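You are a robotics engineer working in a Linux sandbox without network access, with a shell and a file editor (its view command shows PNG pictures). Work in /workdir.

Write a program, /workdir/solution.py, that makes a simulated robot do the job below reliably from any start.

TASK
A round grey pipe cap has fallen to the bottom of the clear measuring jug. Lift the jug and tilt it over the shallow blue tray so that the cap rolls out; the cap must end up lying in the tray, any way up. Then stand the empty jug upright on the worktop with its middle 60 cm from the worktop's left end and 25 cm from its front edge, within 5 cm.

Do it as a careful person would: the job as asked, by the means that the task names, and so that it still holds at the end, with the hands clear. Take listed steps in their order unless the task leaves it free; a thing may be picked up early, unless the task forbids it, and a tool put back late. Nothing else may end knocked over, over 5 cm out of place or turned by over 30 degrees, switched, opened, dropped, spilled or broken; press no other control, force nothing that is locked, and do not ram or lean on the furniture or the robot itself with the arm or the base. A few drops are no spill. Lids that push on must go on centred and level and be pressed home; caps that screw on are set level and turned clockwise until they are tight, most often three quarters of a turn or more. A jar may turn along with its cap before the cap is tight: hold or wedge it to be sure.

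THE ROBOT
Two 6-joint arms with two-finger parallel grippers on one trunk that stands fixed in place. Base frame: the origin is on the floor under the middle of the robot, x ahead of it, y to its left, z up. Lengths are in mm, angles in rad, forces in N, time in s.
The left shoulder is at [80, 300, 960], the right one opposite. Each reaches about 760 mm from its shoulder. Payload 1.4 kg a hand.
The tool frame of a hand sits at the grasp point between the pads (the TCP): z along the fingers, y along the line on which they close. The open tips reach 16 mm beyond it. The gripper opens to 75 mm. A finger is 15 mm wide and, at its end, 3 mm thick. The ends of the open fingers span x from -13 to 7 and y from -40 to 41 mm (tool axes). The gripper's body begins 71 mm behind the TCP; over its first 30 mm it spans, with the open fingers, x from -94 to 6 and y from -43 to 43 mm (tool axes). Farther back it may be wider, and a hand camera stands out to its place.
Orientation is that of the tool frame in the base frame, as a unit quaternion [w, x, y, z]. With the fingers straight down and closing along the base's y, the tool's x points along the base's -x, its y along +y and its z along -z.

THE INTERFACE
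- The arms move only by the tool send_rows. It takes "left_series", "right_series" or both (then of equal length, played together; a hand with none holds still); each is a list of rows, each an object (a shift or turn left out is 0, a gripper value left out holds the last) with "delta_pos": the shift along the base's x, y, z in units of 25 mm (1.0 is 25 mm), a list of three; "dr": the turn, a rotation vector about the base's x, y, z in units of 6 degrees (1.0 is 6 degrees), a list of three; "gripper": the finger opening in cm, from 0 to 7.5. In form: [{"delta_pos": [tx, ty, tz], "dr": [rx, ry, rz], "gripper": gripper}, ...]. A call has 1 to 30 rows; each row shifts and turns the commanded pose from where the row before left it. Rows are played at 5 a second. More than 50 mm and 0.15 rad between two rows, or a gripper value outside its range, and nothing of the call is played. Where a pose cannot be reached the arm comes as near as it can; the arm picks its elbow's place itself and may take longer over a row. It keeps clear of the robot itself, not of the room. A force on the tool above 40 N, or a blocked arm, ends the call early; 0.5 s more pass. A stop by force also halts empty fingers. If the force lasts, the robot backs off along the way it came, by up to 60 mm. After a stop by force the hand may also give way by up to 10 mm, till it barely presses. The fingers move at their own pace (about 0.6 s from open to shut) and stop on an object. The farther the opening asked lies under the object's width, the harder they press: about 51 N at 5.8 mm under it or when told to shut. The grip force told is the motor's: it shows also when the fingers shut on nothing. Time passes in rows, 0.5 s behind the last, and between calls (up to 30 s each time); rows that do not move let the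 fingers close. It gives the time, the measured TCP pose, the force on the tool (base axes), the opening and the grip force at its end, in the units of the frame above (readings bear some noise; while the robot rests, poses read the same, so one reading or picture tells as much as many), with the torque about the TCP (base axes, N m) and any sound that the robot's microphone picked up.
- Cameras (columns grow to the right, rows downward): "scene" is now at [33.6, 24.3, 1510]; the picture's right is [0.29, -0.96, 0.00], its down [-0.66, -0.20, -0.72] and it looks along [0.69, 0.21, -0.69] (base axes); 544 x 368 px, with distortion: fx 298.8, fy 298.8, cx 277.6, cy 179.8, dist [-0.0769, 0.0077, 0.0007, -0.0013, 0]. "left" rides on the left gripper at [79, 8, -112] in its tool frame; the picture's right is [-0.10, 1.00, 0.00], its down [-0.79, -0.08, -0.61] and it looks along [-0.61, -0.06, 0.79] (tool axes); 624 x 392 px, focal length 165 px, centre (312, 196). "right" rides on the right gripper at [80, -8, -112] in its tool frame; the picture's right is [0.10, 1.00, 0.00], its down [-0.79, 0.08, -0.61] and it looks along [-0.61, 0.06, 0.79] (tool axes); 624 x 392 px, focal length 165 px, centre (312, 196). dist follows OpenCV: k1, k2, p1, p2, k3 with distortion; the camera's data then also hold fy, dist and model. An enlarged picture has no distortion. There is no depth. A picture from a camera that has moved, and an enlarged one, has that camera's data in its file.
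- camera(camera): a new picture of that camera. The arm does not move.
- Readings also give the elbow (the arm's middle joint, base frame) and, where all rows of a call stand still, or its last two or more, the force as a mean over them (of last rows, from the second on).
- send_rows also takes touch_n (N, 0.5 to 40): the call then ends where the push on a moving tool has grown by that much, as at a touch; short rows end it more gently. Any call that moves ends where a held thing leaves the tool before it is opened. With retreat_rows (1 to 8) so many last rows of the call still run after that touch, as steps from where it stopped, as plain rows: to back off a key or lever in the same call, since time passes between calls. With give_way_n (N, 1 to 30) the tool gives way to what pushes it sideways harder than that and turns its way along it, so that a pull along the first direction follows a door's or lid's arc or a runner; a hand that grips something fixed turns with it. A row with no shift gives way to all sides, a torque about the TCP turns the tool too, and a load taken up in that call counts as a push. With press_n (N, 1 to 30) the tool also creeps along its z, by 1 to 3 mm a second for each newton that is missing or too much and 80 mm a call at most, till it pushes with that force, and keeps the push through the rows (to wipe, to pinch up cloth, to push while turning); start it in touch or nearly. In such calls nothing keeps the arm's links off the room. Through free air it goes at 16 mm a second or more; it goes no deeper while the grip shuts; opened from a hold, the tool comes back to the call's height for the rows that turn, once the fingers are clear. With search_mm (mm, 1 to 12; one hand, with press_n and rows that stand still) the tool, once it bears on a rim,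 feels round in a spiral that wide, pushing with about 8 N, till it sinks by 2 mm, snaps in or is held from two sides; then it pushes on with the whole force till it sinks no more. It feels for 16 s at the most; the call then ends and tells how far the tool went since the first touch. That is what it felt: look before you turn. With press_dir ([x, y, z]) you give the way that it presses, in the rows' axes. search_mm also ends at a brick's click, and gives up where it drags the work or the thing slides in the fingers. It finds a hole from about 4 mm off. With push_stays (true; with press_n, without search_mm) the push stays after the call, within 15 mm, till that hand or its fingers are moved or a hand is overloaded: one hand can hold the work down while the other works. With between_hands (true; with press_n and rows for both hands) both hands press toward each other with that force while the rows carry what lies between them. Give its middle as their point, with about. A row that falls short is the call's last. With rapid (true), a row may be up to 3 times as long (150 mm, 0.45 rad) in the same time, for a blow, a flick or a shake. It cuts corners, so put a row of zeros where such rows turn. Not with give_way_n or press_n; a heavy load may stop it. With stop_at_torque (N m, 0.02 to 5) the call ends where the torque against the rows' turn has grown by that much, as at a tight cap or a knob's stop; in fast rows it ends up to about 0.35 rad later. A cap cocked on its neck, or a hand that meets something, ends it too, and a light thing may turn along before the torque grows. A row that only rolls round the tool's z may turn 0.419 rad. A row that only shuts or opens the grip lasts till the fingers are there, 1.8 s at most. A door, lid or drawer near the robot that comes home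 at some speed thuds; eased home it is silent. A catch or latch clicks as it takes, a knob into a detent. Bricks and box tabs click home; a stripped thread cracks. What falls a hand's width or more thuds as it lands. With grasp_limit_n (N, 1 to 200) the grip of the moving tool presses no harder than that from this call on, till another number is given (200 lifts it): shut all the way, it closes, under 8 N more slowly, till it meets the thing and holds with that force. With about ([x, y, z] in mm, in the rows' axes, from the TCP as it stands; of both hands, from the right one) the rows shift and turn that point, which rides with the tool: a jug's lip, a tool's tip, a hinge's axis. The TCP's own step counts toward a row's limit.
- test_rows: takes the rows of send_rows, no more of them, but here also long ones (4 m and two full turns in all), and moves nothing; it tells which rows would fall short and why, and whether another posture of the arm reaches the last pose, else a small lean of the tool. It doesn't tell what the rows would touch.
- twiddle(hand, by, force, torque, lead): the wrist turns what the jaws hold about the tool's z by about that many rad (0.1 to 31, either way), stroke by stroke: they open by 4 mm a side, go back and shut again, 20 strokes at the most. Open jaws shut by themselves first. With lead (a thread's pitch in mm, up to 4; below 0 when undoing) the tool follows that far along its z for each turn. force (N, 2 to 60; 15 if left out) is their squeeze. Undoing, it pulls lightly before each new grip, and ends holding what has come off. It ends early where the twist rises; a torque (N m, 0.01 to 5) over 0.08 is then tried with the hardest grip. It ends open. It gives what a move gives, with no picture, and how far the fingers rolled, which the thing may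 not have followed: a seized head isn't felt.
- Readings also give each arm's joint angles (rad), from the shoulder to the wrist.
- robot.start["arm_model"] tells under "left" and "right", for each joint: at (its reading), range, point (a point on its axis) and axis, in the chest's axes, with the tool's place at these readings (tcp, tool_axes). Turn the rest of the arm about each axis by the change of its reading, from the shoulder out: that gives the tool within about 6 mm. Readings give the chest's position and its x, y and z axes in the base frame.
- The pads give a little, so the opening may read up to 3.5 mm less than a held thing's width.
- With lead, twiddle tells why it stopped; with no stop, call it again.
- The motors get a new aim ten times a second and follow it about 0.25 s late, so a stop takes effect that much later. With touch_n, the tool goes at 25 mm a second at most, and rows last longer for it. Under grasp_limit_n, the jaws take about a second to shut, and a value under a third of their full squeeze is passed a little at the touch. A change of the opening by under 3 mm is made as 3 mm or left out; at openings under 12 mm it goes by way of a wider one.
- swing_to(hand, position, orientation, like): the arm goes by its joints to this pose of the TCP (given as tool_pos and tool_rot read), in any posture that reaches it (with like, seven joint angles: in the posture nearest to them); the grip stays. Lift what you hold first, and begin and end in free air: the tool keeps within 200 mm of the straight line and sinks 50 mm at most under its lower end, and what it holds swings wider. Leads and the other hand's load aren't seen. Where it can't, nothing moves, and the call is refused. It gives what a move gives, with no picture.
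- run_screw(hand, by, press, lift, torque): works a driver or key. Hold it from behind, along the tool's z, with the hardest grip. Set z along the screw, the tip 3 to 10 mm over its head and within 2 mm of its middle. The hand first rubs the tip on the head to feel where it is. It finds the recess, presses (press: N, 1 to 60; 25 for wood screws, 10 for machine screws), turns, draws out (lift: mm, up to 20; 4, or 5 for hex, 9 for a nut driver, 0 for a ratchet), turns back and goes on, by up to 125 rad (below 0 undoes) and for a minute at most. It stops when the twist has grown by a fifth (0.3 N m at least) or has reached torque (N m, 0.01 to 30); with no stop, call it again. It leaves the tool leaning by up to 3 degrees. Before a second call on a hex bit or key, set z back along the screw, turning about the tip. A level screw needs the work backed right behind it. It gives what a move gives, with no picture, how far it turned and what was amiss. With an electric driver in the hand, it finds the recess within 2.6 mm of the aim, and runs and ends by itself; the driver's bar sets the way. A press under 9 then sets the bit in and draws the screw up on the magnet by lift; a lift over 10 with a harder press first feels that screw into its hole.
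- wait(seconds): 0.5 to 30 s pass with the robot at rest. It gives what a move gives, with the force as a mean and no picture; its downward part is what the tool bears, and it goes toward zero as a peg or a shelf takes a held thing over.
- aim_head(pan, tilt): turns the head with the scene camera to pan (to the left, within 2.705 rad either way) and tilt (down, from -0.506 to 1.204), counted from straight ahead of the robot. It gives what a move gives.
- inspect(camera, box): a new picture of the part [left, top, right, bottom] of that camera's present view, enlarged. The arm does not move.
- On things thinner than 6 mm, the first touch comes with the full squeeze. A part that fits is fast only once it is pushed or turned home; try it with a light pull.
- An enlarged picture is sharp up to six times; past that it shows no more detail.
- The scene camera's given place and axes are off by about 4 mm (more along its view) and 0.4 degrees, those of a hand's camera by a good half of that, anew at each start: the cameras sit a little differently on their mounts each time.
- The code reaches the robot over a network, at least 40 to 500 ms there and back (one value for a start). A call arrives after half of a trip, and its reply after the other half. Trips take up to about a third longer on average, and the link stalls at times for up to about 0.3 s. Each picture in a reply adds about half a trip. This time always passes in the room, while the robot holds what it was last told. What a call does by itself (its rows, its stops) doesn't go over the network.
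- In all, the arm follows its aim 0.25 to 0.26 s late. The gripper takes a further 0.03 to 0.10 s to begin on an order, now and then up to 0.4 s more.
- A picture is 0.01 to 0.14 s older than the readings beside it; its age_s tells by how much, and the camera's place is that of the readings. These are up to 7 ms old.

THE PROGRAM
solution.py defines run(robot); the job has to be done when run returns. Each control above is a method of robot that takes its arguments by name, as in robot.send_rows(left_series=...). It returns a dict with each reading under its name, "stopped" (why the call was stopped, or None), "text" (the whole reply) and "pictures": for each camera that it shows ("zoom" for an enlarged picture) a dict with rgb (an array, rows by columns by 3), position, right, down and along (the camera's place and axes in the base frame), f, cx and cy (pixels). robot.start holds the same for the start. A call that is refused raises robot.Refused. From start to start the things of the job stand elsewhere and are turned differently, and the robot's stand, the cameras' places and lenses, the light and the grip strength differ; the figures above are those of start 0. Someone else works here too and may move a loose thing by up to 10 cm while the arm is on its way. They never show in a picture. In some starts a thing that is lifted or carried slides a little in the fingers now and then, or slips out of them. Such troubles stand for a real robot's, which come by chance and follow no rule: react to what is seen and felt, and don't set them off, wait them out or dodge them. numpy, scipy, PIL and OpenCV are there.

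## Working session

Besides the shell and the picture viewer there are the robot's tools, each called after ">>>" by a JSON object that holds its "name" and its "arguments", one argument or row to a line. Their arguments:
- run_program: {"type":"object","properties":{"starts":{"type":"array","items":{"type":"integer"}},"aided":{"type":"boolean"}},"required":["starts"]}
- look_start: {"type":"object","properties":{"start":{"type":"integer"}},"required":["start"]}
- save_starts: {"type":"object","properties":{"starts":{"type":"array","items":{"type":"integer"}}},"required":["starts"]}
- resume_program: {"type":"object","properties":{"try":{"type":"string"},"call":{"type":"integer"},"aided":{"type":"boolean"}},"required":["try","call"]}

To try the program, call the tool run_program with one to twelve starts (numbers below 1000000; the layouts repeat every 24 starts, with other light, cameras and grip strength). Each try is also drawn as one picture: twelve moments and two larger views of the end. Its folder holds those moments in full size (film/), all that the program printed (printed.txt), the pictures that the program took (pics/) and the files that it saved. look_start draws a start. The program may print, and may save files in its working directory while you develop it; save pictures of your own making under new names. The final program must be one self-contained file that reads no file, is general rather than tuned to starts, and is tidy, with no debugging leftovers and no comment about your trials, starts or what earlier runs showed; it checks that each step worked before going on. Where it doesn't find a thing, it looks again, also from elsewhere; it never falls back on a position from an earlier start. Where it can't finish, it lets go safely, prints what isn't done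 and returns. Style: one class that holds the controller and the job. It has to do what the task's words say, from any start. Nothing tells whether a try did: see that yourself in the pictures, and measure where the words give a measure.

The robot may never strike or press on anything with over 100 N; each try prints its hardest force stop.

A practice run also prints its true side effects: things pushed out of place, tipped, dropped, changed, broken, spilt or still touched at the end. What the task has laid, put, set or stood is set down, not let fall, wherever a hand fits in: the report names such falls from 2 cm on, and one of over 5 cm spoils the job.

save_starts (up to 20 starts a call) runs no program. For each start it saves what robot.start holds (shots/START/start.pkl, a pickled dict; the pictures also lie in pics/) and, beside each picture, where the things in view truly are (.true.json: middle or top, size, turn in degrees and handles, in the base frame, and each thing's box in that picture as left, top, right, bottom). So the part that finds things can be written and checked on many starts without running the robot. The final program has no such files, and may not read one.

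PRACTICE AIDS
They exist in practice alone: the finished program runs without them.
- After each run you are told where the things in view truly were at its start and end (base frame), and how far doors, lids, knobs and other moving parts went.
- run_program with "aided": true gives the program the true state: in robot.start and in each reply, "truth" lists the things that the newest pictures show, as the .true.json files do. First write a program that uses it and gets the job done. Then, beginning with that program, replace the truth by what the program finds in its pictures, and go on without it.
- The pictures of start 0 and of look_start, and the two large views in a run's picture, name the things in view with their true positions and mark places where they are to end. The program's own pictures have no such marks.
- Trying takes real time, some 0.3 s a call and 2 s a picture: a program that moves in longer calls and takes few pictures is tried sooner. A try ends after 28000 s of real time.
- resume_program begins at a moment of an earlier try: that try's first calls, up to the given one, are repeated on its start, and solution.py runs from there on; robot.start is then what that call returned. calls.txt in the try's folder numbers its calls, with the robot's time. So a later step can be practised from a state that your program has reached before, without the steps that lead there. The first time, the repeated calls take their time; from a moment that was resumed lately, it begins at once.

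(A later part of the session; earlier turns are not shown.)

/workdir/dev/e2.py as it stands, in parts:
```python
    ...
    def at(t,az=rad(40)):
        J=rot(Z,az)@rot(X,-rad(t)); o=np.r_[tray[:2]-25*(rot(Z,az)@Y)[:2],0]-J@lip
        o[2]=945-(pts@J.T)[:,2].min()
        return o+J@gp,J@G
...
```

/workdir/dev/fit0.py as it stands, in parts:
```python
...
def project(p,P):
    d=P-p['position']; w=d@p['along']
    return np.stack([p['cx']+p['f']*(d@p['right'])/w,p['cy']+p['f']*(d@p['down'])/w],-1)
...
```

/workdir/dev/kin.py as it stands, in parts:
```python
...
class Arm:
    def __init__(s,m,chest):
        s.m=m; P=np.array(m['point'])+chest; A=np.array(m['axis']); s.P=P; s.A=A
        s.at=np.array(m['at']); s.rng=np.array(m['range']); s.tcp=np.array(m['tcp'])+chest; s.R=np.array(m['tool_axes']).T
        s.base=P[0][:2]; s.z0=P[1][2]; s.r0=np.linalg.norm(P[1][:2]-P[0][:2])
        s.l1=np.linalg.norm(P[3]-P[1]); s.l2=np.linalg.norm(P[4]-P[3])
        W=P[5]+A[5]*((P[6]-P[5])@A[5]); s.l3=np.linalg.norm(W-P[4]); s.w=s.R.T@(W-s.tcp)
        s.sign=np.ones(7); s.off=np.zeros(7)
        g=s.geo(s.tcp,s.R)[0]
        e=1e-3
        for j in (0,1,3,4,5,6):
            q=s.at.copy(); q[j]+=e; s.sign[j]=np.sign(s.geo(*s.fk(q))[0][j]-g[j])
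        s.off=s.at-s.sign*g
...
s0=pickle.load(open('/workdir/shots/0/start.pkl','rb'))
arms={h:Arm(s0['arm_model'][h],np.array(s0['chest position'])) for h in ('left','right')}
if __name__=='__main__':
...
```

View /tmp/m.png

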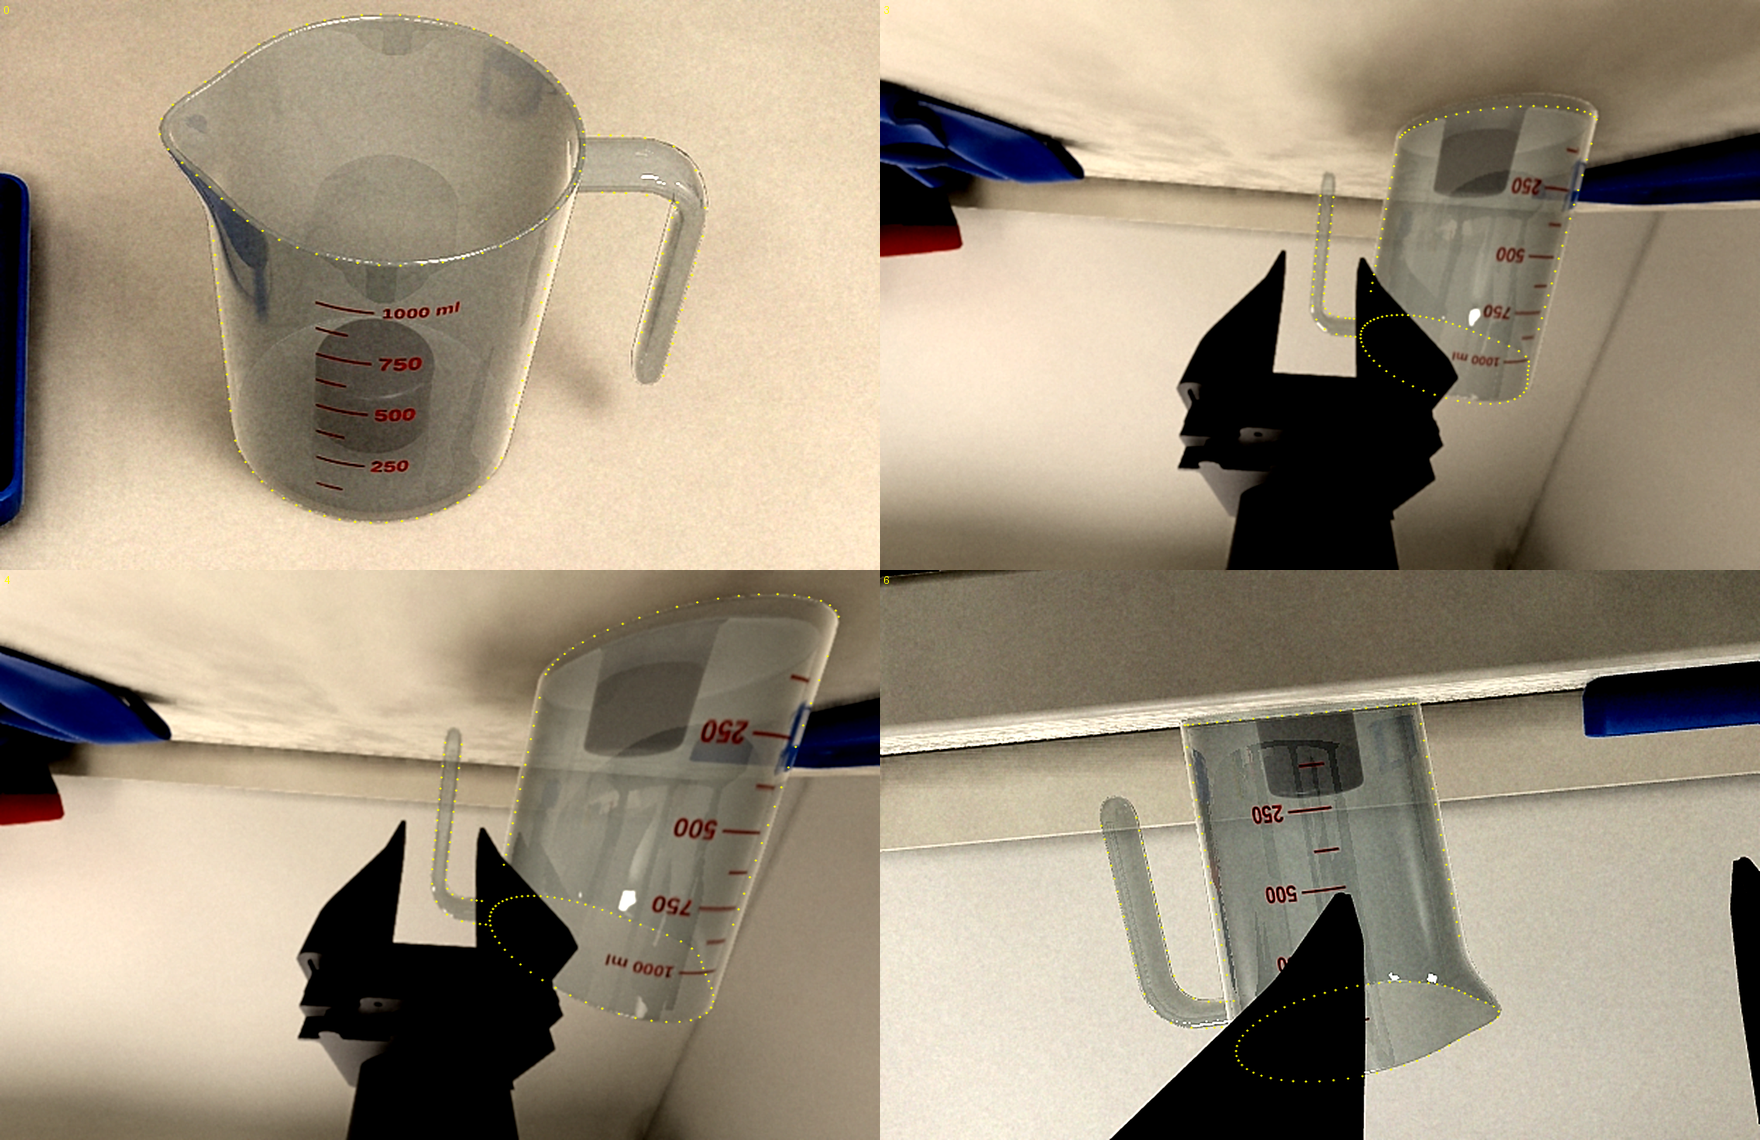

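```bash
cd /workdir && df -h . | tail -1 && cat > dev/p_head.py <<'EOF'
"""Tip a pipe cap out of a measuring jug into a tray, then stand the jug at its place.

Poses are 4x4 matrices in the base frame (mm), often stacked along leading axes. The jug's
frame lies in the middle of its foot, with x toward the handle and z toward the mouth.
"""
import cv2
import numpy as np
from scipy.ndimage import map_coordinates
from scipy.spatial.transform import Rotation

X, Y, Z = np.eye(3)
rad = np.radians
inv = np.linalg.inv


def norm(vectors):
    return np.linalg.norm(vectors, axis=-1)


def unit(vectors):
    return vectors / norm(vectors)[..., None]


def shift(x=0.0, y=0.0, z=0.0):
    offset = np.stack(np.broadcast_arrays(x, y, z), -1)
    pose = np.tile(np.eye(4), offset.shape[:-1] + (1, 1))
    pose[..., :3, 3] = offset
    return pose


def turn(axis, angle=1.0):
    vector = np.asarray(angle, float)[..., None] * axis
    pose = np.tile(np.eye(4), vector.shape[:-1] + (1, 1))
    matrices = Rotation.from_rotvec(vector.reshape(-1, 3)).as_matrix()
    pose[..., :3, :3] = matrices.reshape(vector.shape + (3,))
    return pose


def place(pose, points):
    """Points given in the frame of a pose, in the frame that the pose is given in."""
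    return points @ pose[..., :3, :3].swapaxes(-1, -2) + pose[..., None, :3, 3]


def difference(start, end):
    """The shift and the rotation vector that lead from one pose to another."""
    matrices = end[..., :3, :3] @ start[..., :3, :3].swapaxes(-1, -2)
    vector = Rotation.from_matrix(matrices.reshape(-1, 3, 3)).as_rotvec()
    return end[..., :3, 3] - start[..., :3, 3], vector.reshape(matrices.shape[:-1])


def between(start, end, shares):
    """Poses at these shares of the straight way from start to end, along a new last stack axis."""
    step, vector = difference(start, end)
    shares = np.asarray(shares, float)[:, None]
    poses = turn(vector[..., None, :] * shares) @ start[..., None, :, :]
    poses[..., :3, 3] = start[..., None, :3, 3] + step[..., None, :] * shares
    return poses


def heading(pose):
    """The direction of a pose's x axis seen from above; tipping about its y axis keeps it."""
    return np.arctan2(-pose[..., 0, 1], pose[..., 1, 1])


def project(picture, points):
    rays = points - picture["position"]
    scale = picture["f"] / np.maximum(rays @ picture["along"], 1.0)
    return np.stack([picture["cx"] + scale * (rays @ picture["right"]),
                     picture["cy"] + scale * (rays @ picture["down"])], -1)


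def back_project(picture, pixels, height):
    """Where the lines of sight through these pixels meet a level plane."""
    slopes = (pixels - [picture["cx"], picture["cy"]]) / picture["f"]
    rays = picture["along"] + slopes @ np.array([picture["right"], picture["down"]])
    return picture["position"] + rays * (height - picture["position"][2]) / rays[..., 2:]


def sample(image, pixels):
    return map_coordinates(image, [pixels[..., 1], pixels[..., 0]], order=1)


def ring(radius, height, angles):
    return np.stack(np.broadcast_arrays(radius * np.cos(angles), radius * np.sin(angles), height), -1)


class JugJob:
    """Controller and job: looks, plans within the reach of both arms, acts and checks."""

    HANDS = ("right", "left")
    WORKTOP = 906.0
    FROM_LEFT, FROM_FRONT = 600.0, 250.0

    FOOT_RADIUS, RIM_RADIUS, JUG_HEIGHT, SPOUT = 50.0, 59.5, 145.0, 12.0
    LIP = np.array([[-RIM_RADIUS - SPOUT, 0.0, JUG_HEIGHT]])
    JUG_MIDDLE = np.array([[8.0, 0.0, JUG_HEIGHT / 2]])
    JUG_HULL = np.vstack([ring(FOOT_RADIUS, 0.0, rad(np.arange(0, 360, 30))),
                          ring(RIM_RADIUS, JUG_HEIGHT, rad(np.arange(0, 360, 30))),
                          [[-55.0, 0.0, 70.0]], LIP])
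    TRAY_HALF, TRAY_HEIGHT = np.array([85.0, 60.0]), 20.0
    CAP_RADIUS, CAP_HEIGHT = 21.0, 32.0

    # Balls that enclose a hand, in its tool frame: x, y, z and radius.
    HAND_BALLS = np.array([[0, -22, 5, 12], [0, 22, 5, 12], [-5, -35, -55, 15], [-5, 35, -55, 15],
                           [-80, -35, -65, 18], [-80, 35, -65, 18], [-44, 0, -100, 50],
                           [79, 0, -112, 18], [-44, 0, -166, 50]], float)
    # The fingers pinch the handle from the jug's side, low enough to pass under the handle's top.
    GRIP_POINT, GRIP_PITCH, GRIP_OPENING = (96.0, 70.0), rad(24), 42.0
    STAGING, CLOSE_UP = 170.0, 65.0
    CARRY_GAP, POUR_GAP = 24.0, 14.0
    SAFE_TILT, FULL_TILT = rad(85), rad(121)

    class Setback(Exception):
        """A step did not work; the job goes on from what is seen afterwards."""

    def __init__(self, robot):
        self.robot = robot
        self.state = dict(robot.start)
        self.arms = {hand: self.arm_geometry(hand) for hand in self.HANDS}
        self.command = {hand: self.tool(hand) for hand in self.HANDS}
        self.mounts = {hand: self.camera_mount(hand) for hand in self.HANDS}
        self.view = None      # the scene camera's newest plain picture
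        self.corner = None    # the worktop's front left corner, x pointing to the back
        self.tray = None
        self.clutter = []     # other things on the worktop: (pose, half sides, height)
        self.jug = None       # the jug where it was last seen standing or lying
        self.hold = None      # the tool's pose in the jug's frame, while the jug is held
        self.poured = False

EOF
cat > dev/p_kin.py <<'EOF'
    # ------------------------------------------------------------------ reach and clearance

    def arm_geometry(self, hand):
        """Link lengths and the limits of the angles that arm_angles works with."""
        model = self.state["arm_model"][hand]
        joints = [0, 1, 3, 4, 5, 6]
        points = np.array(model["point"])[joints] + self.state["chest position"]
        axes = np.array(model["axis"])[joints]
        tool = shift(*(np.array(model["tcp"]) + self.state["chest position"]))
        tool[:3, :3] = np.array(model["tool_axes"]).T
        wrist = points[4] + axes[4] * ((points[5] - points[4]) @ axes[4])
        arm = {"base": np.append(points[0, :2], points[1, 2]),
               "offset": norm(points[1, :2] - points[0, :2]),
               "links": norm(np.diff([*points[1:4], wrist], axis=0)),
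               "wrist": place(inv(tool), wrist[None])}
        side = np.cross(Z, unit((wrist - arm["base"]) * [1, 1, 0]))
        senses = [Z, -side, side, -side, np.cross(wrist - points[3], side), tool[:3, 2]]
        signs = np.sign((axes * senses).sum(1))
        room = np.array(model["range"])[joints] - np.array(model["at"])[joints, None]
        arm["limits"] = np.sort(self.arm_angles(arm, tool)[0][:, None] + signs[:, None] * room)
        return arm

    @staticmethod
    def arm_angles(arm, tools):
        """Inverse kinematics: the six angles, the reach left over and the forearm's end."""
        upper, fore, short = arm["links"]
        wrist = place(tools, arm["wrist"])[..., 0, :] - arm["base"]
        out = unit(wrist * [1, 1, 0])
        along, thumb = tools[..., :3, 2], tools[..., :3, 0]
        yaw = np.arcsin(np.clip((along * np.cross(Z, out)).sum(-1), -1, 1))
        pitch = np.arctan2(along[..., 2], (along * out).sum(-1))
        cos, sin = np.cos(pitch)[..., None], np.sin(pitch)[..., None]
        under = sin * out - cos * Z
        roll = np.arctan2((thumb * np.cross(along, under)).sum(-1), (thumb * under).sum(-1))
        end = wrist - short * (cos * out + sin * Z)
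        ahead, up = (end * out).sum(-1) - arm["offset"], end[..., 2]
        span = np.hypot(ahead, up)
        elbow = np.arccos(np.clip((span ** 2 - upper ** 2 - fore ** 2) / (2 * upper * fore), -1, 1))
        lift = np.arctan2(up, ahead) + np.arctan2(fore * np.sin(elbow), upper + fore * np.cos(elbow))
        swing = np.arctan2(out[..., 1], out[..., 0])
        angles = np.stack([swing, lift, elbow, pitch - lift + elbow, yaw, roll], -1)
        return angles, upper + fore - span, end + arm["base"]

    def ground(self, points, radii=0.0, jug=None):
        """The height of what lies under or close beside these points, with sloping flanks."""
        tray_top = self.CAP_HEIGHT + 8 if self.poured else self.TRAY_HEIGHT
        boxes = self.clutter + [(self.tray, self.TRAY_HALF, tray_top)]
        if jug is not None:
            middle = place(jug, self.JUG_MIDDLE)[0]
            boxes = boxes + [(shift(*middle) @ turn(Z, heading(jug)), np.array([95.0, 62.0]), 165.0)]
        heights = np.zeros(points.shape[:-1])
        for pose, half, top in boxes:
            outside = norm(np.maximum(np.abs(place(inv(pose), points)[..., :2]) - half, 0))
            heights = np.maximum(heights, top - 2 * np.maximum(outside - radii - 12, 0))
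        return self.WORKTOP + heights

    def slack(self, hand, tools, jug=None):
        """The least room that the arm has at each pose; from 1 on it is enough."""
        arm = self.arms[hand]
        angles, reach, forearm = self.arm_angles(arm, tools)
        joints = np.minimum(angles - arm["limits"][:, 0], arm["limits"][:, 1] - angles).min(-1)
        centres = np.concatenate([place(tools, self.HAND_BALLS[:, :3]), forearm[..., None, :]], -2)
        radii = np.append(self.HAND_BALLS[:, 3], 50.0)
        above = (centres[..., 2] - radii - self.ground(centres, radii, jug)).min(-1)
        wall = -(place(inv(self.corner), centres)[..., 1] + radii).max(-1)
        trunk = (centres[..., 0] - radii).min(-1) - 20
        other = self.HANDS[hand == self.HANDS[0]]
        idle = place(self.rest_pose(other), np.array([[0.0, 0.0, -60.0]]))
        apart = (norm(centres - idle) - radii).min(-1) - 90
        return np.minimum.reduce([joints / rad(6), reach / 25, above / 8, (wall + 40) / 20,
                                  trunk / 20, apart / 20])

    # ------------------------------------------------------------------ planning

    @staticmethod
    def level_hand(azimuth, pitch):
        """The tool pointing outward and a little down, with its camera underneath."""
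        return turn(Z, azimuth) @ turn(Y, np.pi / 2 + pitch)

    def rest_pose(self, hand):
        side = 1 if hand == "left" else -1
        return shift(285, 330 * side, 990) @ self.level_hand(rad(8) * side, self.GRIP_PITCH)

    def grip(self, side, back=0.0):
        """The tool in the jug's frame, at the handle or that far before it, on either side."""
        radius, height = self.GRIP_POINT
        rise = np.maximum(back - self.CLOSE_UP, 0) * 0.3
        return (shift(radius, -side * (back + 2), height + rise)
                @ self.level_hand(side * np.pi / 2, self.GRIP_PITCH))

    def standing(self, x, y, yaw):
        return shift(x, y, self.WORKTOP) @ turn(Z, yaw)

    def hover(self, jugs, gap):
        """These poses of the jug, raised or lowered to leave that gap under it."""
        points = place(jugs, self.JUG_HULL)
        return shift(z=(self.ground(points) - points[..., 2]).max(-1) + gap) @ jugs

    def carry_way(self, start, end, hold, count=9):
        """Tool poses that take the upright jug low over the worktop from start to end."""
        tools = between(start @ hold, end @ hold, np.linspace(0, 1, count))
        return self.hover(tools @ inv(hold), self.CARRY_GAP) @ hold

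    def pour_way(self, first_yaw, last_yaw, tilts):
        """Jug poses from upright beside the tray to tipped with the lip just short of its middle."""
        share = np.minimum(tilts / self.SAFE_TILT, 1)
        yaw = first_yaw + share * (last_yaw - first_yaw)
        jugs = turn(Z, yaw) @ turn(Y, -tilts)
        lips = self.tray[:3, 3] + ring(100 - 75 * share, 0.0, yaw)
        jugs[..., :3, 3] = lips - place(jugs, self.LIP)[..., 0, :]
        return self.hover(jugs, self.CARRY_GAP + share ** 2 * (self.POUR_GAP - self.CARRY_GAP))

    def pick_slack(self, hand, side, jugs):
        backs = np.array([0.0, self.CLOSE_UP, self.STAGING])
        return self.slack(hand, jugs[..., None, :, :] @ self.grip(side, backs)).min(-1)

    def plan_pour(self, hand, hold, jug):
        """The slack and the jug's first and last yaw for the easiest way of pouring."""
        first, swing = (grid.ravel() for grid in np.meshgrid(rad(np.arange(0, 360, 10)),
                                                             rad(np.arange(-100, 101, 10))))
        tilts = np.linspace(0, self.FULL_TILT, 8)
        jugs = self.pour_way(first[:, None], (first + swing)[:, None], tilts)
        slack = np.minimum(self.slack(hand, jugs @ hold).min(-1),
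                           self.slack(hand, self.carry_way(jug, jugs[:, 0], hold)).min(-1))
        detour = np.abs(swing) + norm(difference(jug, jugs[:, 0])[1])
        best = np.argmax(np.minimum(slack, 2.0) - 0.25 * detour + (slack >= 1))
        return slack[best], first[best], first[best] + swing[best]

    def plan_stand(self, hand, hold, start, spots, cost=0.0):
        """The slack and the pose for the easiest of these places to stand the jug at."""
        side = np.sign(hold[1, 2])
        foot = place(spots, self.JUG_HULL[:12])
        free = 1 - (self.ground(foot).max(-1) - self.WORKTOP) / 5
        inside = (place(inv(self.corner), foot)[..., :2] * [1, -1]).min((-1, -2)) / 15
        slack = np.minimum.reduce([self.pick_slack(hand, side, spots), inside, np.where(free < 1, free, 9),
                                   self.slack(hand, self.carry_way(start, spots, hold)).min(-1)])
        detour = norm(difference(start, spots)[1])
        best = np.argmax(np.minimum(slack, 2.0) - 0.25 * detour - cost + (slack >= 1))
        return slack[best], spots[best]

    def goal(self):
        return place(self.corner, np.array([[self.FROM_FRONT, -self.FROM_LEFT, 0.0]]))[0]

    def plan_goal(self, hand, hold, start):
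        offsets = np.vstack([[0, 0, 0], ring(15.0, 0.0, rad(np.arange(0, 360, 45)))])
        spots = self.standing(*(self.goal() + offsets[:, None]).transpose(2, 0, 1)[:2],
                              rad(np.arange(0, 360, 10))) @ shift(-self.JUG_MIDDLE[0, 0])
        cost = np.repeat(norm(offsets) / 15, spots.shape[1])
        return self.plan_stand(hand, hold, start, spots.reshape(-1, 4, 4), cost)

    def plan_relay(self, hand, hold, start):
        """A place from which a fresh grip, of either hand, can do the next step of the job."""
        x, y, yaw = np.meshgrid(self.corner[0, 3] + np.arange(80, 281, 40), np.arange(-200, 201, 40),
                                rad(np.arange(0, 360, 20)))
        spots = self.standing(x.ravel(), y.ravel(), yaw.ravel())
        onward = np.full(len(spots), -9.0)
        for taker in self.HANDS:
            for side in (1, -1):
                reached = self.pick_slack(taker, side, spots)
                plan = self.plan_goal if self.poured else self.plan_pour
                ahead = plan(taker, self.grip(side), spots[reached.argmax()])[0]
                onward = np.maximum(onward, np.minimum(reached, ahead))
        good = onward >= min(1.2, onward.max())
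        far = norm(spots[:, :2, 3] - start[:2, 3]) / 400
        return self.plan_stand(hand, hold, start, spots[good], (far - np.minimum(onward, 2.0))[good])

    def choose_grip(self):
        """The hand and the side of the jug with which the most of the job gets done."""
        options = []
        for hand in self.HANDS:
            for side in (1, -1):
                slacks = [self.pick_slack(hand, side, self.jug)]
                if slacks[0] < 0.3:
                    continue
                hold, start = self.grip(side), self.jug
                if not self.poured:
                    slack, first, last = self.plan_pour(hand, hold, start)
                    slacks.append(slack)
                    start = self.pour_way(first, last, np.zeros(1))[0]
                slacks.append(self.plan_goal(hand, hold, start)[0])
                least = np.minimum.accumulate(slacks)
                steps = int((least >= 1).sum())
                options.append((steps, least[max(steps - 1, 0)], hand, side))
        if not options:
            raise self.Setback("the jug's handle is out of reach")
        return max(options)[2:]

EOF
cat > dev/plantest.py <<'EOF'
import sys,pickle,json,time,types
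src=''.join(open(f'/workdir/dev/p_{n}.py').read() for n in ('head','kin','move'))
exec(src)
def layout(i):
    th={}
    for c in ['left','right','scene']:
        for t in json.load(open(f'/workdir/shots/{i}/pics/000_{c}.true.json'))['things']: th[t['name']]=t
    s=pickle.load(open(f'/workdir/shots/{i}/start.pkl','rb'))
    JugJob.camera_mount=lambda s,h:None
    j=JugJob(types.SimpleNamespace(start=s)); cl=th['microfibre cloth']['centre']
    j.corner=shift(cl[0]-208,cl[1]+961,906); t=th['blue parts tray']; j.tray=j.standing(*t['centre'][:2],rad(t['yaw']))
    j.jug=j.standing(*th['pipe end cap']['centre'][:2],rad(-90)); j.clutter=[(shift(cl[0]+10,cl[1]-15,906),np.array([75,105.]),55)]
    return j
def simulate(j):
    out=[]; ok=9
    for k in range(4):
        hand,side=j.choose_grip(); hold=j.grip(side); start=j.jug; s=j.pick_slack(hand,side,start); ok=min(ok,s); o=f'{hand[0]}{side:+d} pick {s:.1f}'
        if not j.poured:
            s,a,b=j.plan_pour(hand,hold,start)
            if s>=1: j.poured=True; start=j.pour_way(a,b,np.zeros(1))[0]; o+=f' pour {s:.1f} {np.degrees(a)-180:.0f}>{np.degrees(b)-180:.0f}'
        s=0
        if j.poured: s,spot=j.plan_goal(hand,hold,start)
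        if s>=1: out.append(o+f' goal {s:.1f} yaw {np.degrees(heading(spot)):.0f} off {norm(place(spot,j.JUG_MIDDLE)[0,:2]-j.goal()[:2]):.0f}'); return ok,out
        s,spot=j.plan_relay(hand,hold,start); ok=min(ok,s); j.jug=spot; out.append(o+f' relay {s:.1f} {spot[:2,3]} {np.degrees(heading(spot)):.0f}')
    return -9,out
if __name__=='__main__':
    for i in range(24):
        j=layout(i); t=time.time(); ok,out=simulate(j); print(i,'%.1fs'%(time.time()-t),' | '.join(out))
EOF
cat > dev/p_move.py <<'EOF'
    # ------------------------------------------------------------------ moving

    def ask(self, control, **arguments):
        reply = getattr(self.robot, control)(**arguments)
        self.state.update(reply)
        return reply

    def tool(self, hand):
        w, x, y, z = self.state[hand + "_tool_rot"]
        return shift(*self.state[hand + "_tool_pos"]) @ turn(Rotation.from_quat([x, y, z, w]).as_rotvec())

EOF
python3 dev/plantest.py
```

```text
/dev/vda        252G  1.5G   80G   2% /
0 0.8s r+1 pick 3.2 relay 3.2 [540.   0.] -100 | l+1 pick 3.0 pour 1.8 70>130 goal 1.3 yaw -150 off 0
1 0.4s l+1 pick 3.0 pour 2.0 70>140 relay 3.2 [500.  40.] -100 | r+1 pick 3.2 goal 3.2 yaw -100 off 0
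2 0.7s r+1 pick 3.2 relay 3.0 [540. -80.] -120 | l+1 pick 2.8 pour 2.2 60>130 goal 1.3 yaw -150 off 0
3 0.2s l+1 pick 1.9 pour 1.6 90>140 goal 1.3 yaw -150 off 0
4 0.7s r+1 pick 3.2 relay 2.1 [ 500. -120.] -120 | l+1 pick 2.4 pour 1.8 60>130 goal 1.3 yaw -150 off 0
5 0.2s r+1 pick 3.0 pour 2.0 90>190 goal 3.2 yaw -90 off 0
6 0.2s l+1 pick 3.2 pour 2.0 70>150 goal 1.3 yaw -150 off 0
7 0.2s l+1 pick 3.2 pour 2.0 80>150 goal 1.3 yaw -150 off 0
8 0.4s l+1 pick 3.2 pour 1.3 50>140 relay 3.2 [540. 160.] -100 | r+1 pick 2.0 goal 1.6 yaw -100 off 0
9 0.7s r+1 pick 3.2 relay 2.9 [540. -80.] -120 | l+1 pick 2.8 pour 2.2 40>130 goal 1.3 yaw -150 off 0
10 0.9s r+1 pick 3.2 relay 2.1 [ 500. -120.] -120 | l+1 pick 2.4 pour 1.7 40>130 relay 2.0 [460.   0.] 180 | r-1 pick 2.7 goal 3.2 yaw 160 off 0
11 0.3s l+1 pick 3.1 pour 1.7 90>140 goal 2.2 yaw -140 off 0
12 0.9s r+1 pick 2.7 relay 2.1 [510. -40.] -100 | l+1 pick 2.4 pour 1.7 90>140 relay 2.1 [510.  40.] -100 | r+1 pick 3.2 goal 3.2 yaw -100 off 0
13 0.8s r+1 pick 1.1 relay 2.1 [460. -80.] -100 | l+1 pick 2.0 pour 1.6 60>130 relay 2.1 [460. -40.] -100 | r+1 pick 3.1 goal 3.2 yaw -100 off 0
14 0.9s r+1 pick 3.2 relay 2.0 [560. -80.] -120 | l+1 pick 2.3 pour 2.0 60>140 relay 2.0 [560. -40.] -120 | r+1 pick 2.2 goal 2.0 yaw -110 off 0
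15 0.4s l+1 pick 2.8 pour 2.2 40>140 relay 2.1 [460.  80.] -80 | r+1 pick 3.2 goal 3.2 yaw -80 off 0
16 0.9s r+1 pick 3.2 relay 3.2 [ 540. -120.] -120 | l+1 pick 1.6 pour 1.3 50>120 relay 2.1 [ 500. -120.] -120 | r+1 pick 2.1 goal 3.2 yaw -120 off 0
17 0.7s r+1 pick 3.2 relay 2.9 [540. -80.] -120 | l+1 pick 2.8 pour 1.6 60>130 goal 1.0 yaw -140 off 0
18 0.8s r+1 pick 3.2 relay 3.2 [540. -40.] -100 | l+1 pick 1.8 pour 1.4 90>130 goal 2.2 yaw -140 off 0
19 0.2s l+1 pick 2.0 pour 1.6 100>140 goal 1.3 yaw -150 off 0
20 0.8s r+1 pick 3.2 relay 2.0 [560. -80.] -120 | l+1 pick 2.3 pour 2.0 70>140 relay 2.1 [560.   0.] -100 | r+1 pick 3.2 goal 2.0 yaw -110 off 0
21 0.9s r+1 pick 3.2 relay 3.2 [540. -40.] -100 | l+1 pick 1.8 pour 1.4 100>140 relay 2.3 [540.  80.] -80 | r+1 pick 3.2 goal 3.2 yaw -80 off 0
22 0.4s l+1 pick 2.3 pour 1.9 70>140 relay 3.2 [500.  40.] -100 | r+1 pick 3.2 goal 3.2 yaw -100 off 0
23 0.9s r+1 pick 3.2 relay 3.2 [550.   0.] -100 | l+1 pick 2.7 pour 1.9 80>150 relay 2.1 [510.  80.] -100 | r+1 pick 3.2 goal 2.9 yaw -100 off 0
```

```bash
cd /workdir && cat > dev/pt2.py <<'EOF'
import sys; sys.path.insert(0,'/workdir/dev')
from plantest import *
np.set_printoptions(precision=1,suppress=True,linewidth=200)
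for full in (121,115):
  JugJob.FULL_TILT=rad(full); print(full,[round(float(layout(i).plan_pour('right',layout(i).grip(1),layout(i).jug)[0]),1) for i in range(24)])
JugJob.FULL_TILT=rad(121)
for i in (0,2,4):
    j=layout(i); hold=j.grip(1); s,a,b=j.plan_pour('right',hold,j.jug); print(i,s,np.degrees([a,b])-180)
    T=j.pour_way(a,b,np.linspace(0,j.FULL_TILT,8))@hold
    ang,reach,fo=j.arm_angles(j.arms['right'],T); L=j.arms['right']['limits']
    print(np.c_[np.degrees(np.minimum(ang-L[:,0],L[:,1]-ang)),reach,j.slack('right',T),T[:,:3,3]])
EOF
python3 dev/pt2.py
```

```text
121 [-0.0, -0.6, 0.5, 0.1, 0.1, 2.0, -3.3, -3.1, -4.4, 0.6, -0.3, 0.1, 0.1, 0.6, -0.5, -0.9, 0.8, 0.9, 0.4, -0.9, -0.1, 0.0, -1.0, -1.2]
115 [0.9, -0.3, 1.2, 0.6, 0.6, 2.1, -3.3, -3.1, -4.4, 1.1, 0.3, 0.7, 0.6, 1.0, 0.1, -0.5, 1.1, 1.7, 1.1, -0.6, 0.1, 0.6, -0.7, -1.2]
0 -0.013505091395345841 [ 90. 160.]
[[ 143.6  101.2   71.6   84.9   61.4  105.1  150.     6.   546.  -101.5 1000. ]
 [ 146.7   90.3   78.7   82.4   70.   107.1   85.6    3.4  611.7  -93.3 1039.8]
 [ 145.8   76.6   54.6   76.    75.9   85.3   35.7    1.4  665.4  -54.7 1068.8]
 [ 142.9   63.7   34.8   74.4   81.5   65.3   10.4    0.4  693.5    5.4 1084.3]
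 [ 139.2   60.3   36.7   86.    87.4   47.1   12.2    0.5  688.3   72.3 1084.7]
 [ 135.8   64.8   50.1   74.1   79.2   31.    28.7    1.1  651.   126.4 1102.5]
 [ 131.3   71.3   67.2   56.5   83.1   15.9   59.2    2.4  602.   144.2 1120.5]
 [ 127.1   72.8   78.6   40.1   84.8   -0.1   85.3   -0.   550.2  163.1 1122.2]]
2 0.5092047323585172 [ 90. 170.]
[[ 146.3   99.2   64.4   82.6   63.7  106.4  173.7    6.2  531.  -130.5 1000. ]
 [ 150.    94.5   85.1   85.1   74.9  104.8  102.1    4.1  605.9 -119.8 1039.8]
 [ 149.    80.2   60.8   79.    82.7   82.9   46.6    1.9  665.8  -74.8 1068.8]
 [ 145.8   68.1   43.    78.3   85.7   63.1   19.     0.8  694.7   -7.2 1084.3]
 [ 142.2   64.9   45.2   86.2   76.5   45.5   21.8    0.9  685.2   64.1 1084.7]
 [ 139.2   69.1   58.    70.7   65.8   30.7   41.4    1.7  641.3  115.9 1102.5]
 [ 135.4   76.8   76.9   52.    69.1   17.3   81.2    2.9  589.9  124.9 1120.5]
 [ 131.6   79.2   82.8   34.3   70.7    3.1  116.3    0.5  535.6  134.5 1122.2]]
4 0.05744189899891653 [ 90. 160.]
[[ 145.9   99.6   73.7   84.8   63.5  106.3  143.4    5.7  561.  -112.5 1000. ]
 [ 148.7   88.2   75.6   81.6   71.8  106.2   78.1    3.1  626.7 -104.3 1039.8]
 [ 147.7   73.7   49.7   74.1   77.6   84.7   28.1    1.1  680.4  -65.7 1068.8]
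 [ 144.6   58.5   24.8   69.7   83.2   64.9    3.3    0.1  708.5   -5.6 1084.3]
 [ 141.    56.4   29.    82.3   85.7   46.9    5.9    0.2  703.3   61.3 1084.7]
 [ 137.6   62.7   46.3   75.9   77.4   31.    23.3    0.9  666.   115.4 1102.5]
 [ 133.3   70.2   65.2   57.4   81.2   16.1   55.1    2.2  617.   133.2 1120.5]
 [ 129.2   72.1   77.4   40.5   82.8    0.3   82.4    0.1  565.2  152.1 1122.2]]
```

```bash
cd /workdir && cat > dev/pt2.py <<'EOF'
import sys; sys.path.insert(0,'/workdir/dev')
from plantest import *
np.set_printoptions(precision=1,suppress=True,linewidth=200)
def mk(k,back,k2):
  def pour_way(self, first_yaw, last_yaw, tilts):
        share = np.minimum(tilts / self.SAFE_TILT, 1)
        yaw = first_yaw + (tilts/self.FULL_TILT)**k * (last_yaw - first_yaw)
        jugs = turn(Z, yaw) @ turn(Y, -tilts)
        lips = self.tray[:3, 3] + ring(back - (back-25) * share**k2, 0.0, yaw)
        jugs[..., :3, 3] = lips - place(jugs, self.LIP)[..., 0, :]
        return self.hover(jugs, self.CARRY_GAP + share ** 2 * (self.POUR_GAP - self.CARRY_GAP))
  return pour_way
for full in (116,):
 for k,back,k2 in((1,100,1),(2,100,1),(3,100,1),(4,100,1),(2,100,0.5)):
  JugJob.pour_way=mk(k,back,k2)
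  JugJob.FULL_TILT=rad(full); 
  for h in ('right','left'):
    o=[]
    for i in range(24):
        j=layout(i); jug=j.jug if h=='right' else j.standing(520,0,rad(-100)); o.append(round(float(j.plan_pour(h,j.grip(1),jug)[0]),1))
    print(full,k,back,k2,h,o)
EOF
python3 dev/pt2.py
```

```text
116 1 100 1 right [1.2, -0.3, 1.7, 0.9, 1.2, 2.0, -3.3, -3.1, -4.2, 1.5, 0.5, 0.9, 0.9, 1.8, 0.3, -0.5, 1.9, 2.1, 1.4, -0.6, 0.6, 0.8, -0.6, -1.1]
116 1 100 1 left [1.9, 2.5, 2.6, 2.7, 2.3, 2.0, 2.5, 2.4, 1.9, 2.4, 2.2, 2.7, 2.0, 1.9, 2.0, 2.1, 2.1, 2.0, 2.2, 2.1, 2.0, 2.2, 2.3, 2.2]
116 2 100 1 right [1.6, -0.3, 2.1, 1.3, 1.6, 2.0, -3.3, -3.1, -4.2, 2.0, 0.8, 1.3, 1.4, 2.4, 0.3, -0.5, 2.1, 2.1, 2.2, -0.6, 0.7, 1.2, -0.6, -1.1]
116 2 100 1 left [2.3, 2.5, 2.4, 2.2, 2.3, 2.0, 2.5, 2.3, 2.6, 2.6, 2.2, 2.3, 2.0, 2.7, 2.0, 2.6, 2.1, 2.0, 2.3, 2.1, 2.0, 2.6, 2.2, 2.2]
116 3 100 1 right [1.8, -0.3, 2.3, 1.3, 1.7, 2.0, -3.3, -3.1, -4.2, 2.3, 0.8, 1.3, 1.4, 2.4, 0.2, -0.5, 2.1, 2.1, 2.0, -0.6, 0.7, 1.2, -0.6, -1.1]
116 3 100 1 left [2.3, 2.5, 2.4, 2.2, 2.3, 2.0, 2.5, 2.3, 2.6, 2.6, 2.2, 2.3, 2.0, 2.7, 2.0, 2.6, 2.1, 2.0, 2.3, 2.1, 2.0, 2.6, 2.2, 2.2]
116 4 100 1 right [1.8, -0.3, 2.1, 1.3, 1.7, 2.0, -3.3, -3.2, -4.2, 2.5, 0.8, 1.3, 1.4, 2.4, 0.2, -0.5, 2.1, 2.1, 2.3, -0.6, 0.6, 1.2, -0.7, -1.1]
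116 4 100 1 left [2.3, 2.5, 2.4, 2.2, 2.3, 2.0, 2.5, 2.3, 2.6, 2.6, 2.2, 2.3, 2.0, 2.7, 2.0, 2.6, 2.1, 2.0, 2.3, 2.1, 2.0, 2.6, 2.2, 2.2]
116 2 100 0.5 right [1.7, -0.3, 2.1, 1.3, 1.6, 2.0, -3.3, -3.2, -4.2, 2.1, 0.8, 1.2, 1.4, 2.4, 0.2, -0.5, 2.1, 2.1, 2.2, -0.6, 0.7, 1.2, -0.6, -1.1]
116 2 100 0.5 left [2.3, 2.5, 2.4, 2.2, 2.3, 2.0, 2.5, 2.3, 2.6, 2.6, 2.2, 2.3, 2.0, 2.7, 2.0, 2.6, 2.1, 2.0, 2.3, 2.1, 2.0, 2.6, 2.2, 2.2]
```

```bash
cd /workdir && python3 - <<'EOF'
s=open('dev/p_kin.py').read()
s=s.replace("yaw = first_yaw + share * (last_yaw - first_yaw)","yaw = first_yaw + (tilts / self.FULL_TILT) ** 2 * (last_yaw - first_yaw)")
s=s.replace("rad(np.arange(-100, 101, 10))","rad(np.arange(-120, 121, 10))")
open('dev/p_kin.py','w').write(s)
s=open('dev/p_head.py').read()
s=s.replace("rad(85), rad(121)","rad(85), rad(116)")
open('dev/p_head.py','w').write(s)
EOF
cat > dev/p_move.py <<'EOF'
    # ------------------------------------------------------------------ moving

    def ask(self, control, **arguments):
        reply = getattr(self.robot, control)(**arguments)
        self.state.update(reply)
        return reply

    def tool(self, hand):
        w, x, y, z = self.state[hand + "_tool_rot"]
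        return shift(*self.state[hand + "_tool_pos"]) @ turn(Rotation.from_quat([x, y, z, w]).as_rotvec())

    def move(self, hand, way, speed=22.0, spin=0.1, origin=None):
        """Lead the tool through these poses, at most so many mm and rad a row.

        The rows start from the reading, so the lead that the soft joints need now is kept.
        """
        origin = self.tool(hand) if origin is None else origin
        way = np.concatenate([[origin], np.reshape(way, (-1, 4, 4))])
        steps, turns = difference(way[:-1], way[1:])
        ends = np.cumsum(np.append(0, np.maximum(norm(steps) / speed, norm(turns) / spin) + 1e-6))
        marks = np.interp(np.linspace(0, ends[-1], int(np.ceil(ends[-1])) + 1), ends, range(len(way)))
        legs = np.minimum(marks.astype(int), len(way) - 2)
        poses = np.array([between(way[leg], way[leg + 1], [mark - leg])[0] for leg, mark in zip(legs, marks)])
        for first in range(0, len(poses) - 1, 30):
            part = poses[first:first + 31]
            rows = [{"delta_pos": (step / 25).tolist(), "dr": (vector / rad(6)).tolist()}
                    for step, vector in zip(*difference(part[:-1], part[1:]))]
            reply = self.ask("send_rows", **{hand + "_series": rows})
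            step, vector = difference(part[0], part[-1])
            self.command[hand][:3, :3] = turn(vector)[:3, :3] @ self.command[hand][:3, :3]
            self.command[hand][:3, 3] += step
            if self.hold is not None and self.state[hand + "_gripper_width"] < 3:
                raise self.Setback("the jug has left the fingers")
            if reply["stopped"] or "out of reach" in reply["text"]:
                raise self.Setback(f"the {hand} arm did not get through: {reply['stopped'] or 'out of reach'}")

    def settle(self, hand, pose, within=3.0, tries=3):
        """Correct what the tool trails behind this pose."""
        for _ in range(tries):
            step, vector = difference(self.tool(hand), pose)
            if norm(step) < within and norm(vector) < within / 120:
                return
            self.move(hand, pose, speed=10.0, spin=0.04)

    def set_fingers(self, hand, opening):
        self.ask("send_rows", **{hand + "_series": [{"gripper": opening / 10}, {}, {}]})
        return self.state[hand + "_gripper_width"]

    def travel(self, hand, target):
        """Take the empty hand to a pose by the lowest way that is clear."""
        start, shares = self.tool(hand), np.linspace(0, 1, 8)
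        ways = []
        for rise in (0, 30, 60, 110, 170, 220):
            stops = np.array([start, shift(z=rise) @ start, shift(z=rise) @ target, target])
            way = between(stops[:-1], stops[1:], shares).reshape(-1, 4, 4)
            slack = self.slack(hand, way, self.jug)
            ways.append((min(slack.min(), slack[0], slack[-1], 1.0), -rise, way))
        self.move(hand, max(ways, key=lambda option: option[:2])[2], speed=30.0, spin=0.12)

EOF
cat > dev/a_rest.py <<'EOF'
    def camera_mount(self, hand):
        picture = self.state["pictures"][hand]
        camera = shift(*picture["position"])
        camera[:3, :3] = np.column_stack([picture["right"], picture["down"], picture["along"]])
        return inv(self.tool(hand)) @ camera

    def T(s,n): return {t['name']:t for t in s.state['truth']}.get(n)
    def note(s,tag,hand=None):
        j=s.T('measuring jug'); c=s.T('pipe end cap'); e=''
        if hand and s.hold is not None and j:
            J=s.tool(hand)@inv(s.hold); m=place(J,np.array([[15,0,72.5]]))[0]
            e='pred-true %s tilt %.0f'%((m-j['centre']).round(0),np.degrees(np.arccos(J[2,2])))
        print('%.0f'%s.state['time'],tag,hand and s.state[hand+'_gripper_width'],j and (j['centre'],j['yaw'],j['tilt']),'cap',c and (c['centre'],c['tilt']),e)
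    def shot(s,tag,cam,P=None):
        if P is None:
            r=s.ask('camera',camera=cam); p=r['pictures'][cam]
            if cam=='scene': s.view=p
        else:
            if cam=='scene': v=s.view
            else:
                C=s.tool(cam)@s.mounts[cam]; v={**s.robot.start['pictures'][cam],'position':C[:3,3],'right':C[:3,0],'down':C[:3,1],'along':C[:3,2]}
            uv=project(v,P); H,W=v['rgb'].shape[:2]; lo=np.maximum(uv.min(0)-12,0); hi=np.minimum(uv.max(0)+12,[W,H])
            r=s.ask('inspect',camera=cam,box=[int(a) for a in (*lo,*hi)]); p=r['pictures']['zoom']
        s.data.append(dict(tag=tag,cam=cam,pic=p,truth=r['truth'],tools={h:s.tool(h) for h in s.HANDS},hold=s.hold,time=s.state['time']))
    def jugbox(s,J): return place(J,np.vstack([s.JUG_HULL*[1.3,1.3,1],[[115,0,145],[115,0,20]]]))
    def truejug(s):
        j=s.T('measuring jug'); return s.standing(*j['centre'][:2],rad(j['yaw']))@shift(-15)
    def look(s):
        s.shot('wide','scene')
        s.jug=s.truejug(); t=s.T('blue parts tray'); s.tray=s.standing(*t['centre'][:2],rad(t['yaw']))
        s.shot('jug','scene',s.jugbox(s.jug))
        s.shot('tray','scene',place(s.tray,ring(120,0,np.arange(7))))
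        c=s.T('pipe end cap'); s.poured=bool(c and norm(np.array(c['centre'][:2])-s.tray[:2,3])<90)
        s.note('look')
    def pick(s,hand,side):
        s.set_fingers(hand,s.GRIP_OPENING)
        s.travel(hand,s.jug@s.grip(side,s.STAGING))
        s.shot('staging','scene'); s.note('staging',hand)
        if norm(s.truejug()[:3,3]-s.jug[:3,3])>10: print('MOVED'); raise s.Setback('moved')
        s.move(hand,s.jug@s.grip(side,s.CLOSE_UP)); s.settle(hand,s.jug@s.grip(side,s.CLOSE_UP))
        s.shot('close',hand); s.shot('close',hand,s.jugbox(s.jug)); s.note('close',hand)
        if norm(s.truejug()[:3,3]-s.jug[:3,3])>10: print('MOVED2'); raise s.Setback('moved')
        s.move(hand,s.jug@s.grip(side,30),speed=10); s.settle(hand,s.jug@s.grip(side,30),2)
        s.shot('near',hand)
        s.move(hand,s.jug@s.grip(side),speed=6); s.settle(hand,s.jug@s.grip(side),2)
        s.shot('at',hand); s.note('at',hand)
        w=s.set_fingers(hand,0)
        if w<4: raise s.Setback('missed')
        s.jug=s.truejug(); s.hold=inv(s.jug)@s.tool(hand); s.command[hand]=s.tool(hand)
        s.shot('shut',hand); s.note('shut',hand)
        up=s.hover(s.jug,s.CARRY_GAP)@s.hold
        s.move(hand,shift(z=15)@up,speed=8); s.note('lift',hand); s.settle(hand,up); s.note('lifted',hand)
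        s.shot('lifted',hand)
    def carry(s,hand,end):
        start=s.tool(hand)@inv(s.hold); start=s.standing(*start[:2,3],heading(start))
        step,vec=difference(start@s.hold,end@s.hold); n=int(np.ceil(max(norm(step[:2])/110,norm(vec)/0.6)))
        way=s.carry_way(start,end,s.hold,4*n+1)
        for k in range(n):
            s.move(hand,way[4*k+1:4*k+5],speed=16,spin=0.08); s.note('carry',hand)
        s.settle(hand,way[-1],4)
    def pour(s,hand):
        sl,a,b=s.plan_pour(hand,s.hold,s.jug); print('pour',sl,np.degrees([a,b]))
        if sl<0.8: return
        s.carry(hand,s.pour_way(a,b,np.zeros(1))[0])
        s.shot('prepour','scene'); t=s.T('blue parts tray')
        if t and norm(np.array(t['centre'][:2])-s.tray[:2,3])>5:
            print('TRAY MOVED'); s.tray=s.standing(*t['centre'][:2],rad(t['yaw'])); return s.pour(hand)
        W=lambda t0,t1,n: s.pour_way(a,b,rad(np.linspace(t0,t1,n)))@s.hold
        for t0,t1 in((0,30),(30,60),(60,88)):
            s.move(hand,W(t0,t1,7)[1:],speed=14,spin=0.07); s.note('tilt',hand)
        s.settle(hand,W(88,88,1)[0]); s.note('88',hand)
        s.shot('t88',hand); s.shot('t88','scene',place(s.tray,np.vstack([ring(140,0,np.arange(7)),ring(140,150,np.arange(7))])))
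        t=88
        while t<120:
            s.move(hand,W(t,t+4,2)[1:],speed=4,spin=0.018); t+=4; s.note('t%d'%t,hand)
            c=s.T('pipe end cap')
            if c and c['centre'][2]<935: break
        s.poured=True
        s.shot('out',hand)
        for t0,t1 in((t,80),(80,40),(40,0)):
            s.move(hand,shift(z=8)@W(t0,t1,7)[1:],speed=14,spin=0.07); s.note('back',hand)
        s.jug=s.pour_way(a,b,np.zeros(1))[0]
    def stand(s,hand):
        sl=0
        if s.poured: sl,spot=s.plan_goal(hand,s.hold,s.jug)
        if sl<0.8: sl,spot=s.plan_relay(hand,s.hold,s.jug); print('relay')
        print('stand',sl,spot[:2,3],np.degrees(heading(spot)))
        s.carry(hand,spot); s.shot('hover',hand); s.note('hover',hand)
        rest=spot@s.hold; side=np.sign(s.hold[1,2])
        print('lead',[v.round(2) for v in difference(s.tool(hand),s.command[hand])])
        s.move(hand,shift(z=-2)@rest,speed=4,spin=0.02,origin=s.command[hand].copy())
        s.note('down',hand); print('  read-rest',[v.round(2) for v in difference(rest,s.tool(hand))])
        s.shot('down',hand)
        s.hold=None; s.set_fingers(hand,s.GRIP_OPENING); s.note('open',hand); print('  read-rest',[v.round(2) for v in difference(rest,s.tool(hand))])
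        s.jug=spot
        s.move(hand,spot@s.grip(side,np.array([s.CLOSE_UP,s.STAGING])),speed=14); s.note('away',hand)
    def run(s):
        s.data=[]
        for h in s.HANDS:
            t=s.tool(h); up=shift(z=975-t[2,3])@t
            s.move(h,[up,s.rest_pose(h)],speed=30,spin=0.12)
        s.ask('aim_head',pan=0.1,tilt=0.85)
        s.shot('wide','scene')
        s.ask('aim_head',pan=-0.3,tilt=0.85); s.shot('right','scene')
        cl=s.T('microfibre cloth')['centre']; s.corner=shift(cl[0]-208,cl[1]+961,906); s.clutter=[(shift(cl[0]+10,cl[1]-15,906),np.array([75,105.]),55)]
        s.ask('aim_head',pan=0.1,tilt=0.85); s.shot('wide','scene')
        s.shot('work','scene',np.array([[330,600,906],[330,-350,906],[850,600,1050],[850,-350,1050.]]))
        for k in range(6):
            s.look()
            if s.poured and norm(place(s.jug,s.JUG_MIDDLE)[0,:2]-s.goal()[:2])<30: print('DONE'); return
            hand,side=s.choose_grip(); print('grip',hand,side)
            try:
                s.pick(hand,side)
                if not s.poured: s.pour(hand)
                s.stand(hand)
            except s.Setback as e:
                print('SETBACK',e,s.state['text'][-400:]); s.note('setback',hand); s.shot('setback','scene'); s.shot('setback',hand)
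                s.hold=None; s.set_fingers(hand,s.GRIP_OPENING)
                t=s.tool(hand); s.move(hand,shift(*(-100*unit(t[:3,2]*[1,1,0])+[0,0,10]))@t); s.note('after',hand)
                j=s.T('measuring jug')
                if j['tilt']>10: return
                s.jug=s.truejug()
            s.travel(hand,s.rest_pose(hand))

def run(robot):
    import pickle
    j=JugJob(robot)
    try: j.run()
    finally: pickle.dump(j.data,open('data.pkl','wb'))
EOF
cat dev/p_head.py dev/p_kin.py dev/p_move.py dev/a_rest.py > solution.py; python3 dev/plantest.py | cut -c1-150
```

```text
0 0.3s r+1 pick 3.2 pour 1.8 80>190 goal 3.2 yaw -100 off 0
1 0.4s l+1 pick 3.0 pour 2.5 90>140 relay 2.6 [580.  80.] -100 | r+1 pick 3.2 goal 2.9 yaw -100 off 0
2 0.2s r+1 pick 3.2 pour 2.1 110>190 goal 3.2 yaw -70 off 0
3 0.3s l+1 pick 1.9 pour 1.6 100>130 goal 1.3 yaw -150 off 0
4 0.2s r+1 pick 3.2 pour 1.6 90>180 goal 3.2 yaw -90 off 0
5 0.2s r+1 pick 3.0 pour 2.0 130>180 goal 2.0 yaw -60 off 0
6 0.3s l+1 pick 3.2 pour 2.5 90>150 goal 1.3 yaw -150 off 0
7 0.3s l+1 pick 3.2 pour 2.3 100>150 goal 1.3 yaw -150 off 0
8 0.4s l+1 pick 3.2 pour 2.6 80>150 relay 3.2 [580. 120.] -100 | r+1 pick 2.2 goal 1.9 yaw -100 off 0
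9 0.2s r+1 pick 3.2 pour 2.0 100>190 goal 3.2 yaw -80 off 0
10 0.9s r+1 pick 3.2 relay 2.1 [ 500. -120.] -120 | l+1 pick 2.4 pour 2.0 70>130 relay 2.6 [580. -40.] -120 | r+1 pick 3.1 goal 3.2 yaw -120 off 0
11 0.3s l+1 pick 3.1 pour 2.3 100>140 goal 2.2 yaw -140 off 0
12 0.2s r+1 pick 2.7 pour 1.4 90>190 goal 3.1 yaw -90 off 0
13 0.2s r+1 pick 1.1 pour 2.4 100>190 goal 3.2 yaw -80 off 0
14 0.9s r+1 pick 3.2 relay 2.0 [560. -80.] -120 | l+1 pick 2.3 pour 2.0 80>130 relay 2.1 [560.   0.] -100 | r+1 pick 3.2 goal 2.0 yaw -110 off 0
15 0.4s l+1 pick 2.8 pour 2.5 80>140 relay 2.7 [580.  40.] -100 | r+1 pick 3.2 goal 3.2 yaw -100 off 0
16 0.2s r+1 pick 3.2 pour 2.1 100>180 goal 3.2 yaw -80 off 0
17 0.2s r+1 pick 3.2 pour 2.1 120>190 goal 2.6 yaw -60 off 0
18 0.3s r+1 pick 3.2 pour 2.2 100>200 goal 3.2 yaw -80 off 0
19 0.3s l+1 pick 2.0 pour 1.7 100>140 goal 1.3 yaw -150 off 0
20 0.9s r+1 pick 3.2 relay 2.0 [560. -80.] -120 | l+1 pick 2.3 pour 2.0 80>130 relay 2.1 [560.   0.] -100 | r+1 pick 3.2 goal 2.0 yaw -110 off 0
21 0.3s r+1 pick 3.2 pour 1.2 90>180 goal 3.2 yaw -90 off 0
22 0.4s l+1 pick 2.3 pour 1.9 90>140 relay 2.2 [580.  40.] -100 | r+1 pick 3.2 goal 3.2 yaw -100 off 0
23 1.0s r+1 pick 3.2 relay 3.2 [550.   0.] -100 | l+1 pick 2.7 pour 2.2 90>140 relay 3.2 [550.  80.] -100 | r+1 pick 3.2 goal 2.9 yaw -100 off 0
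```

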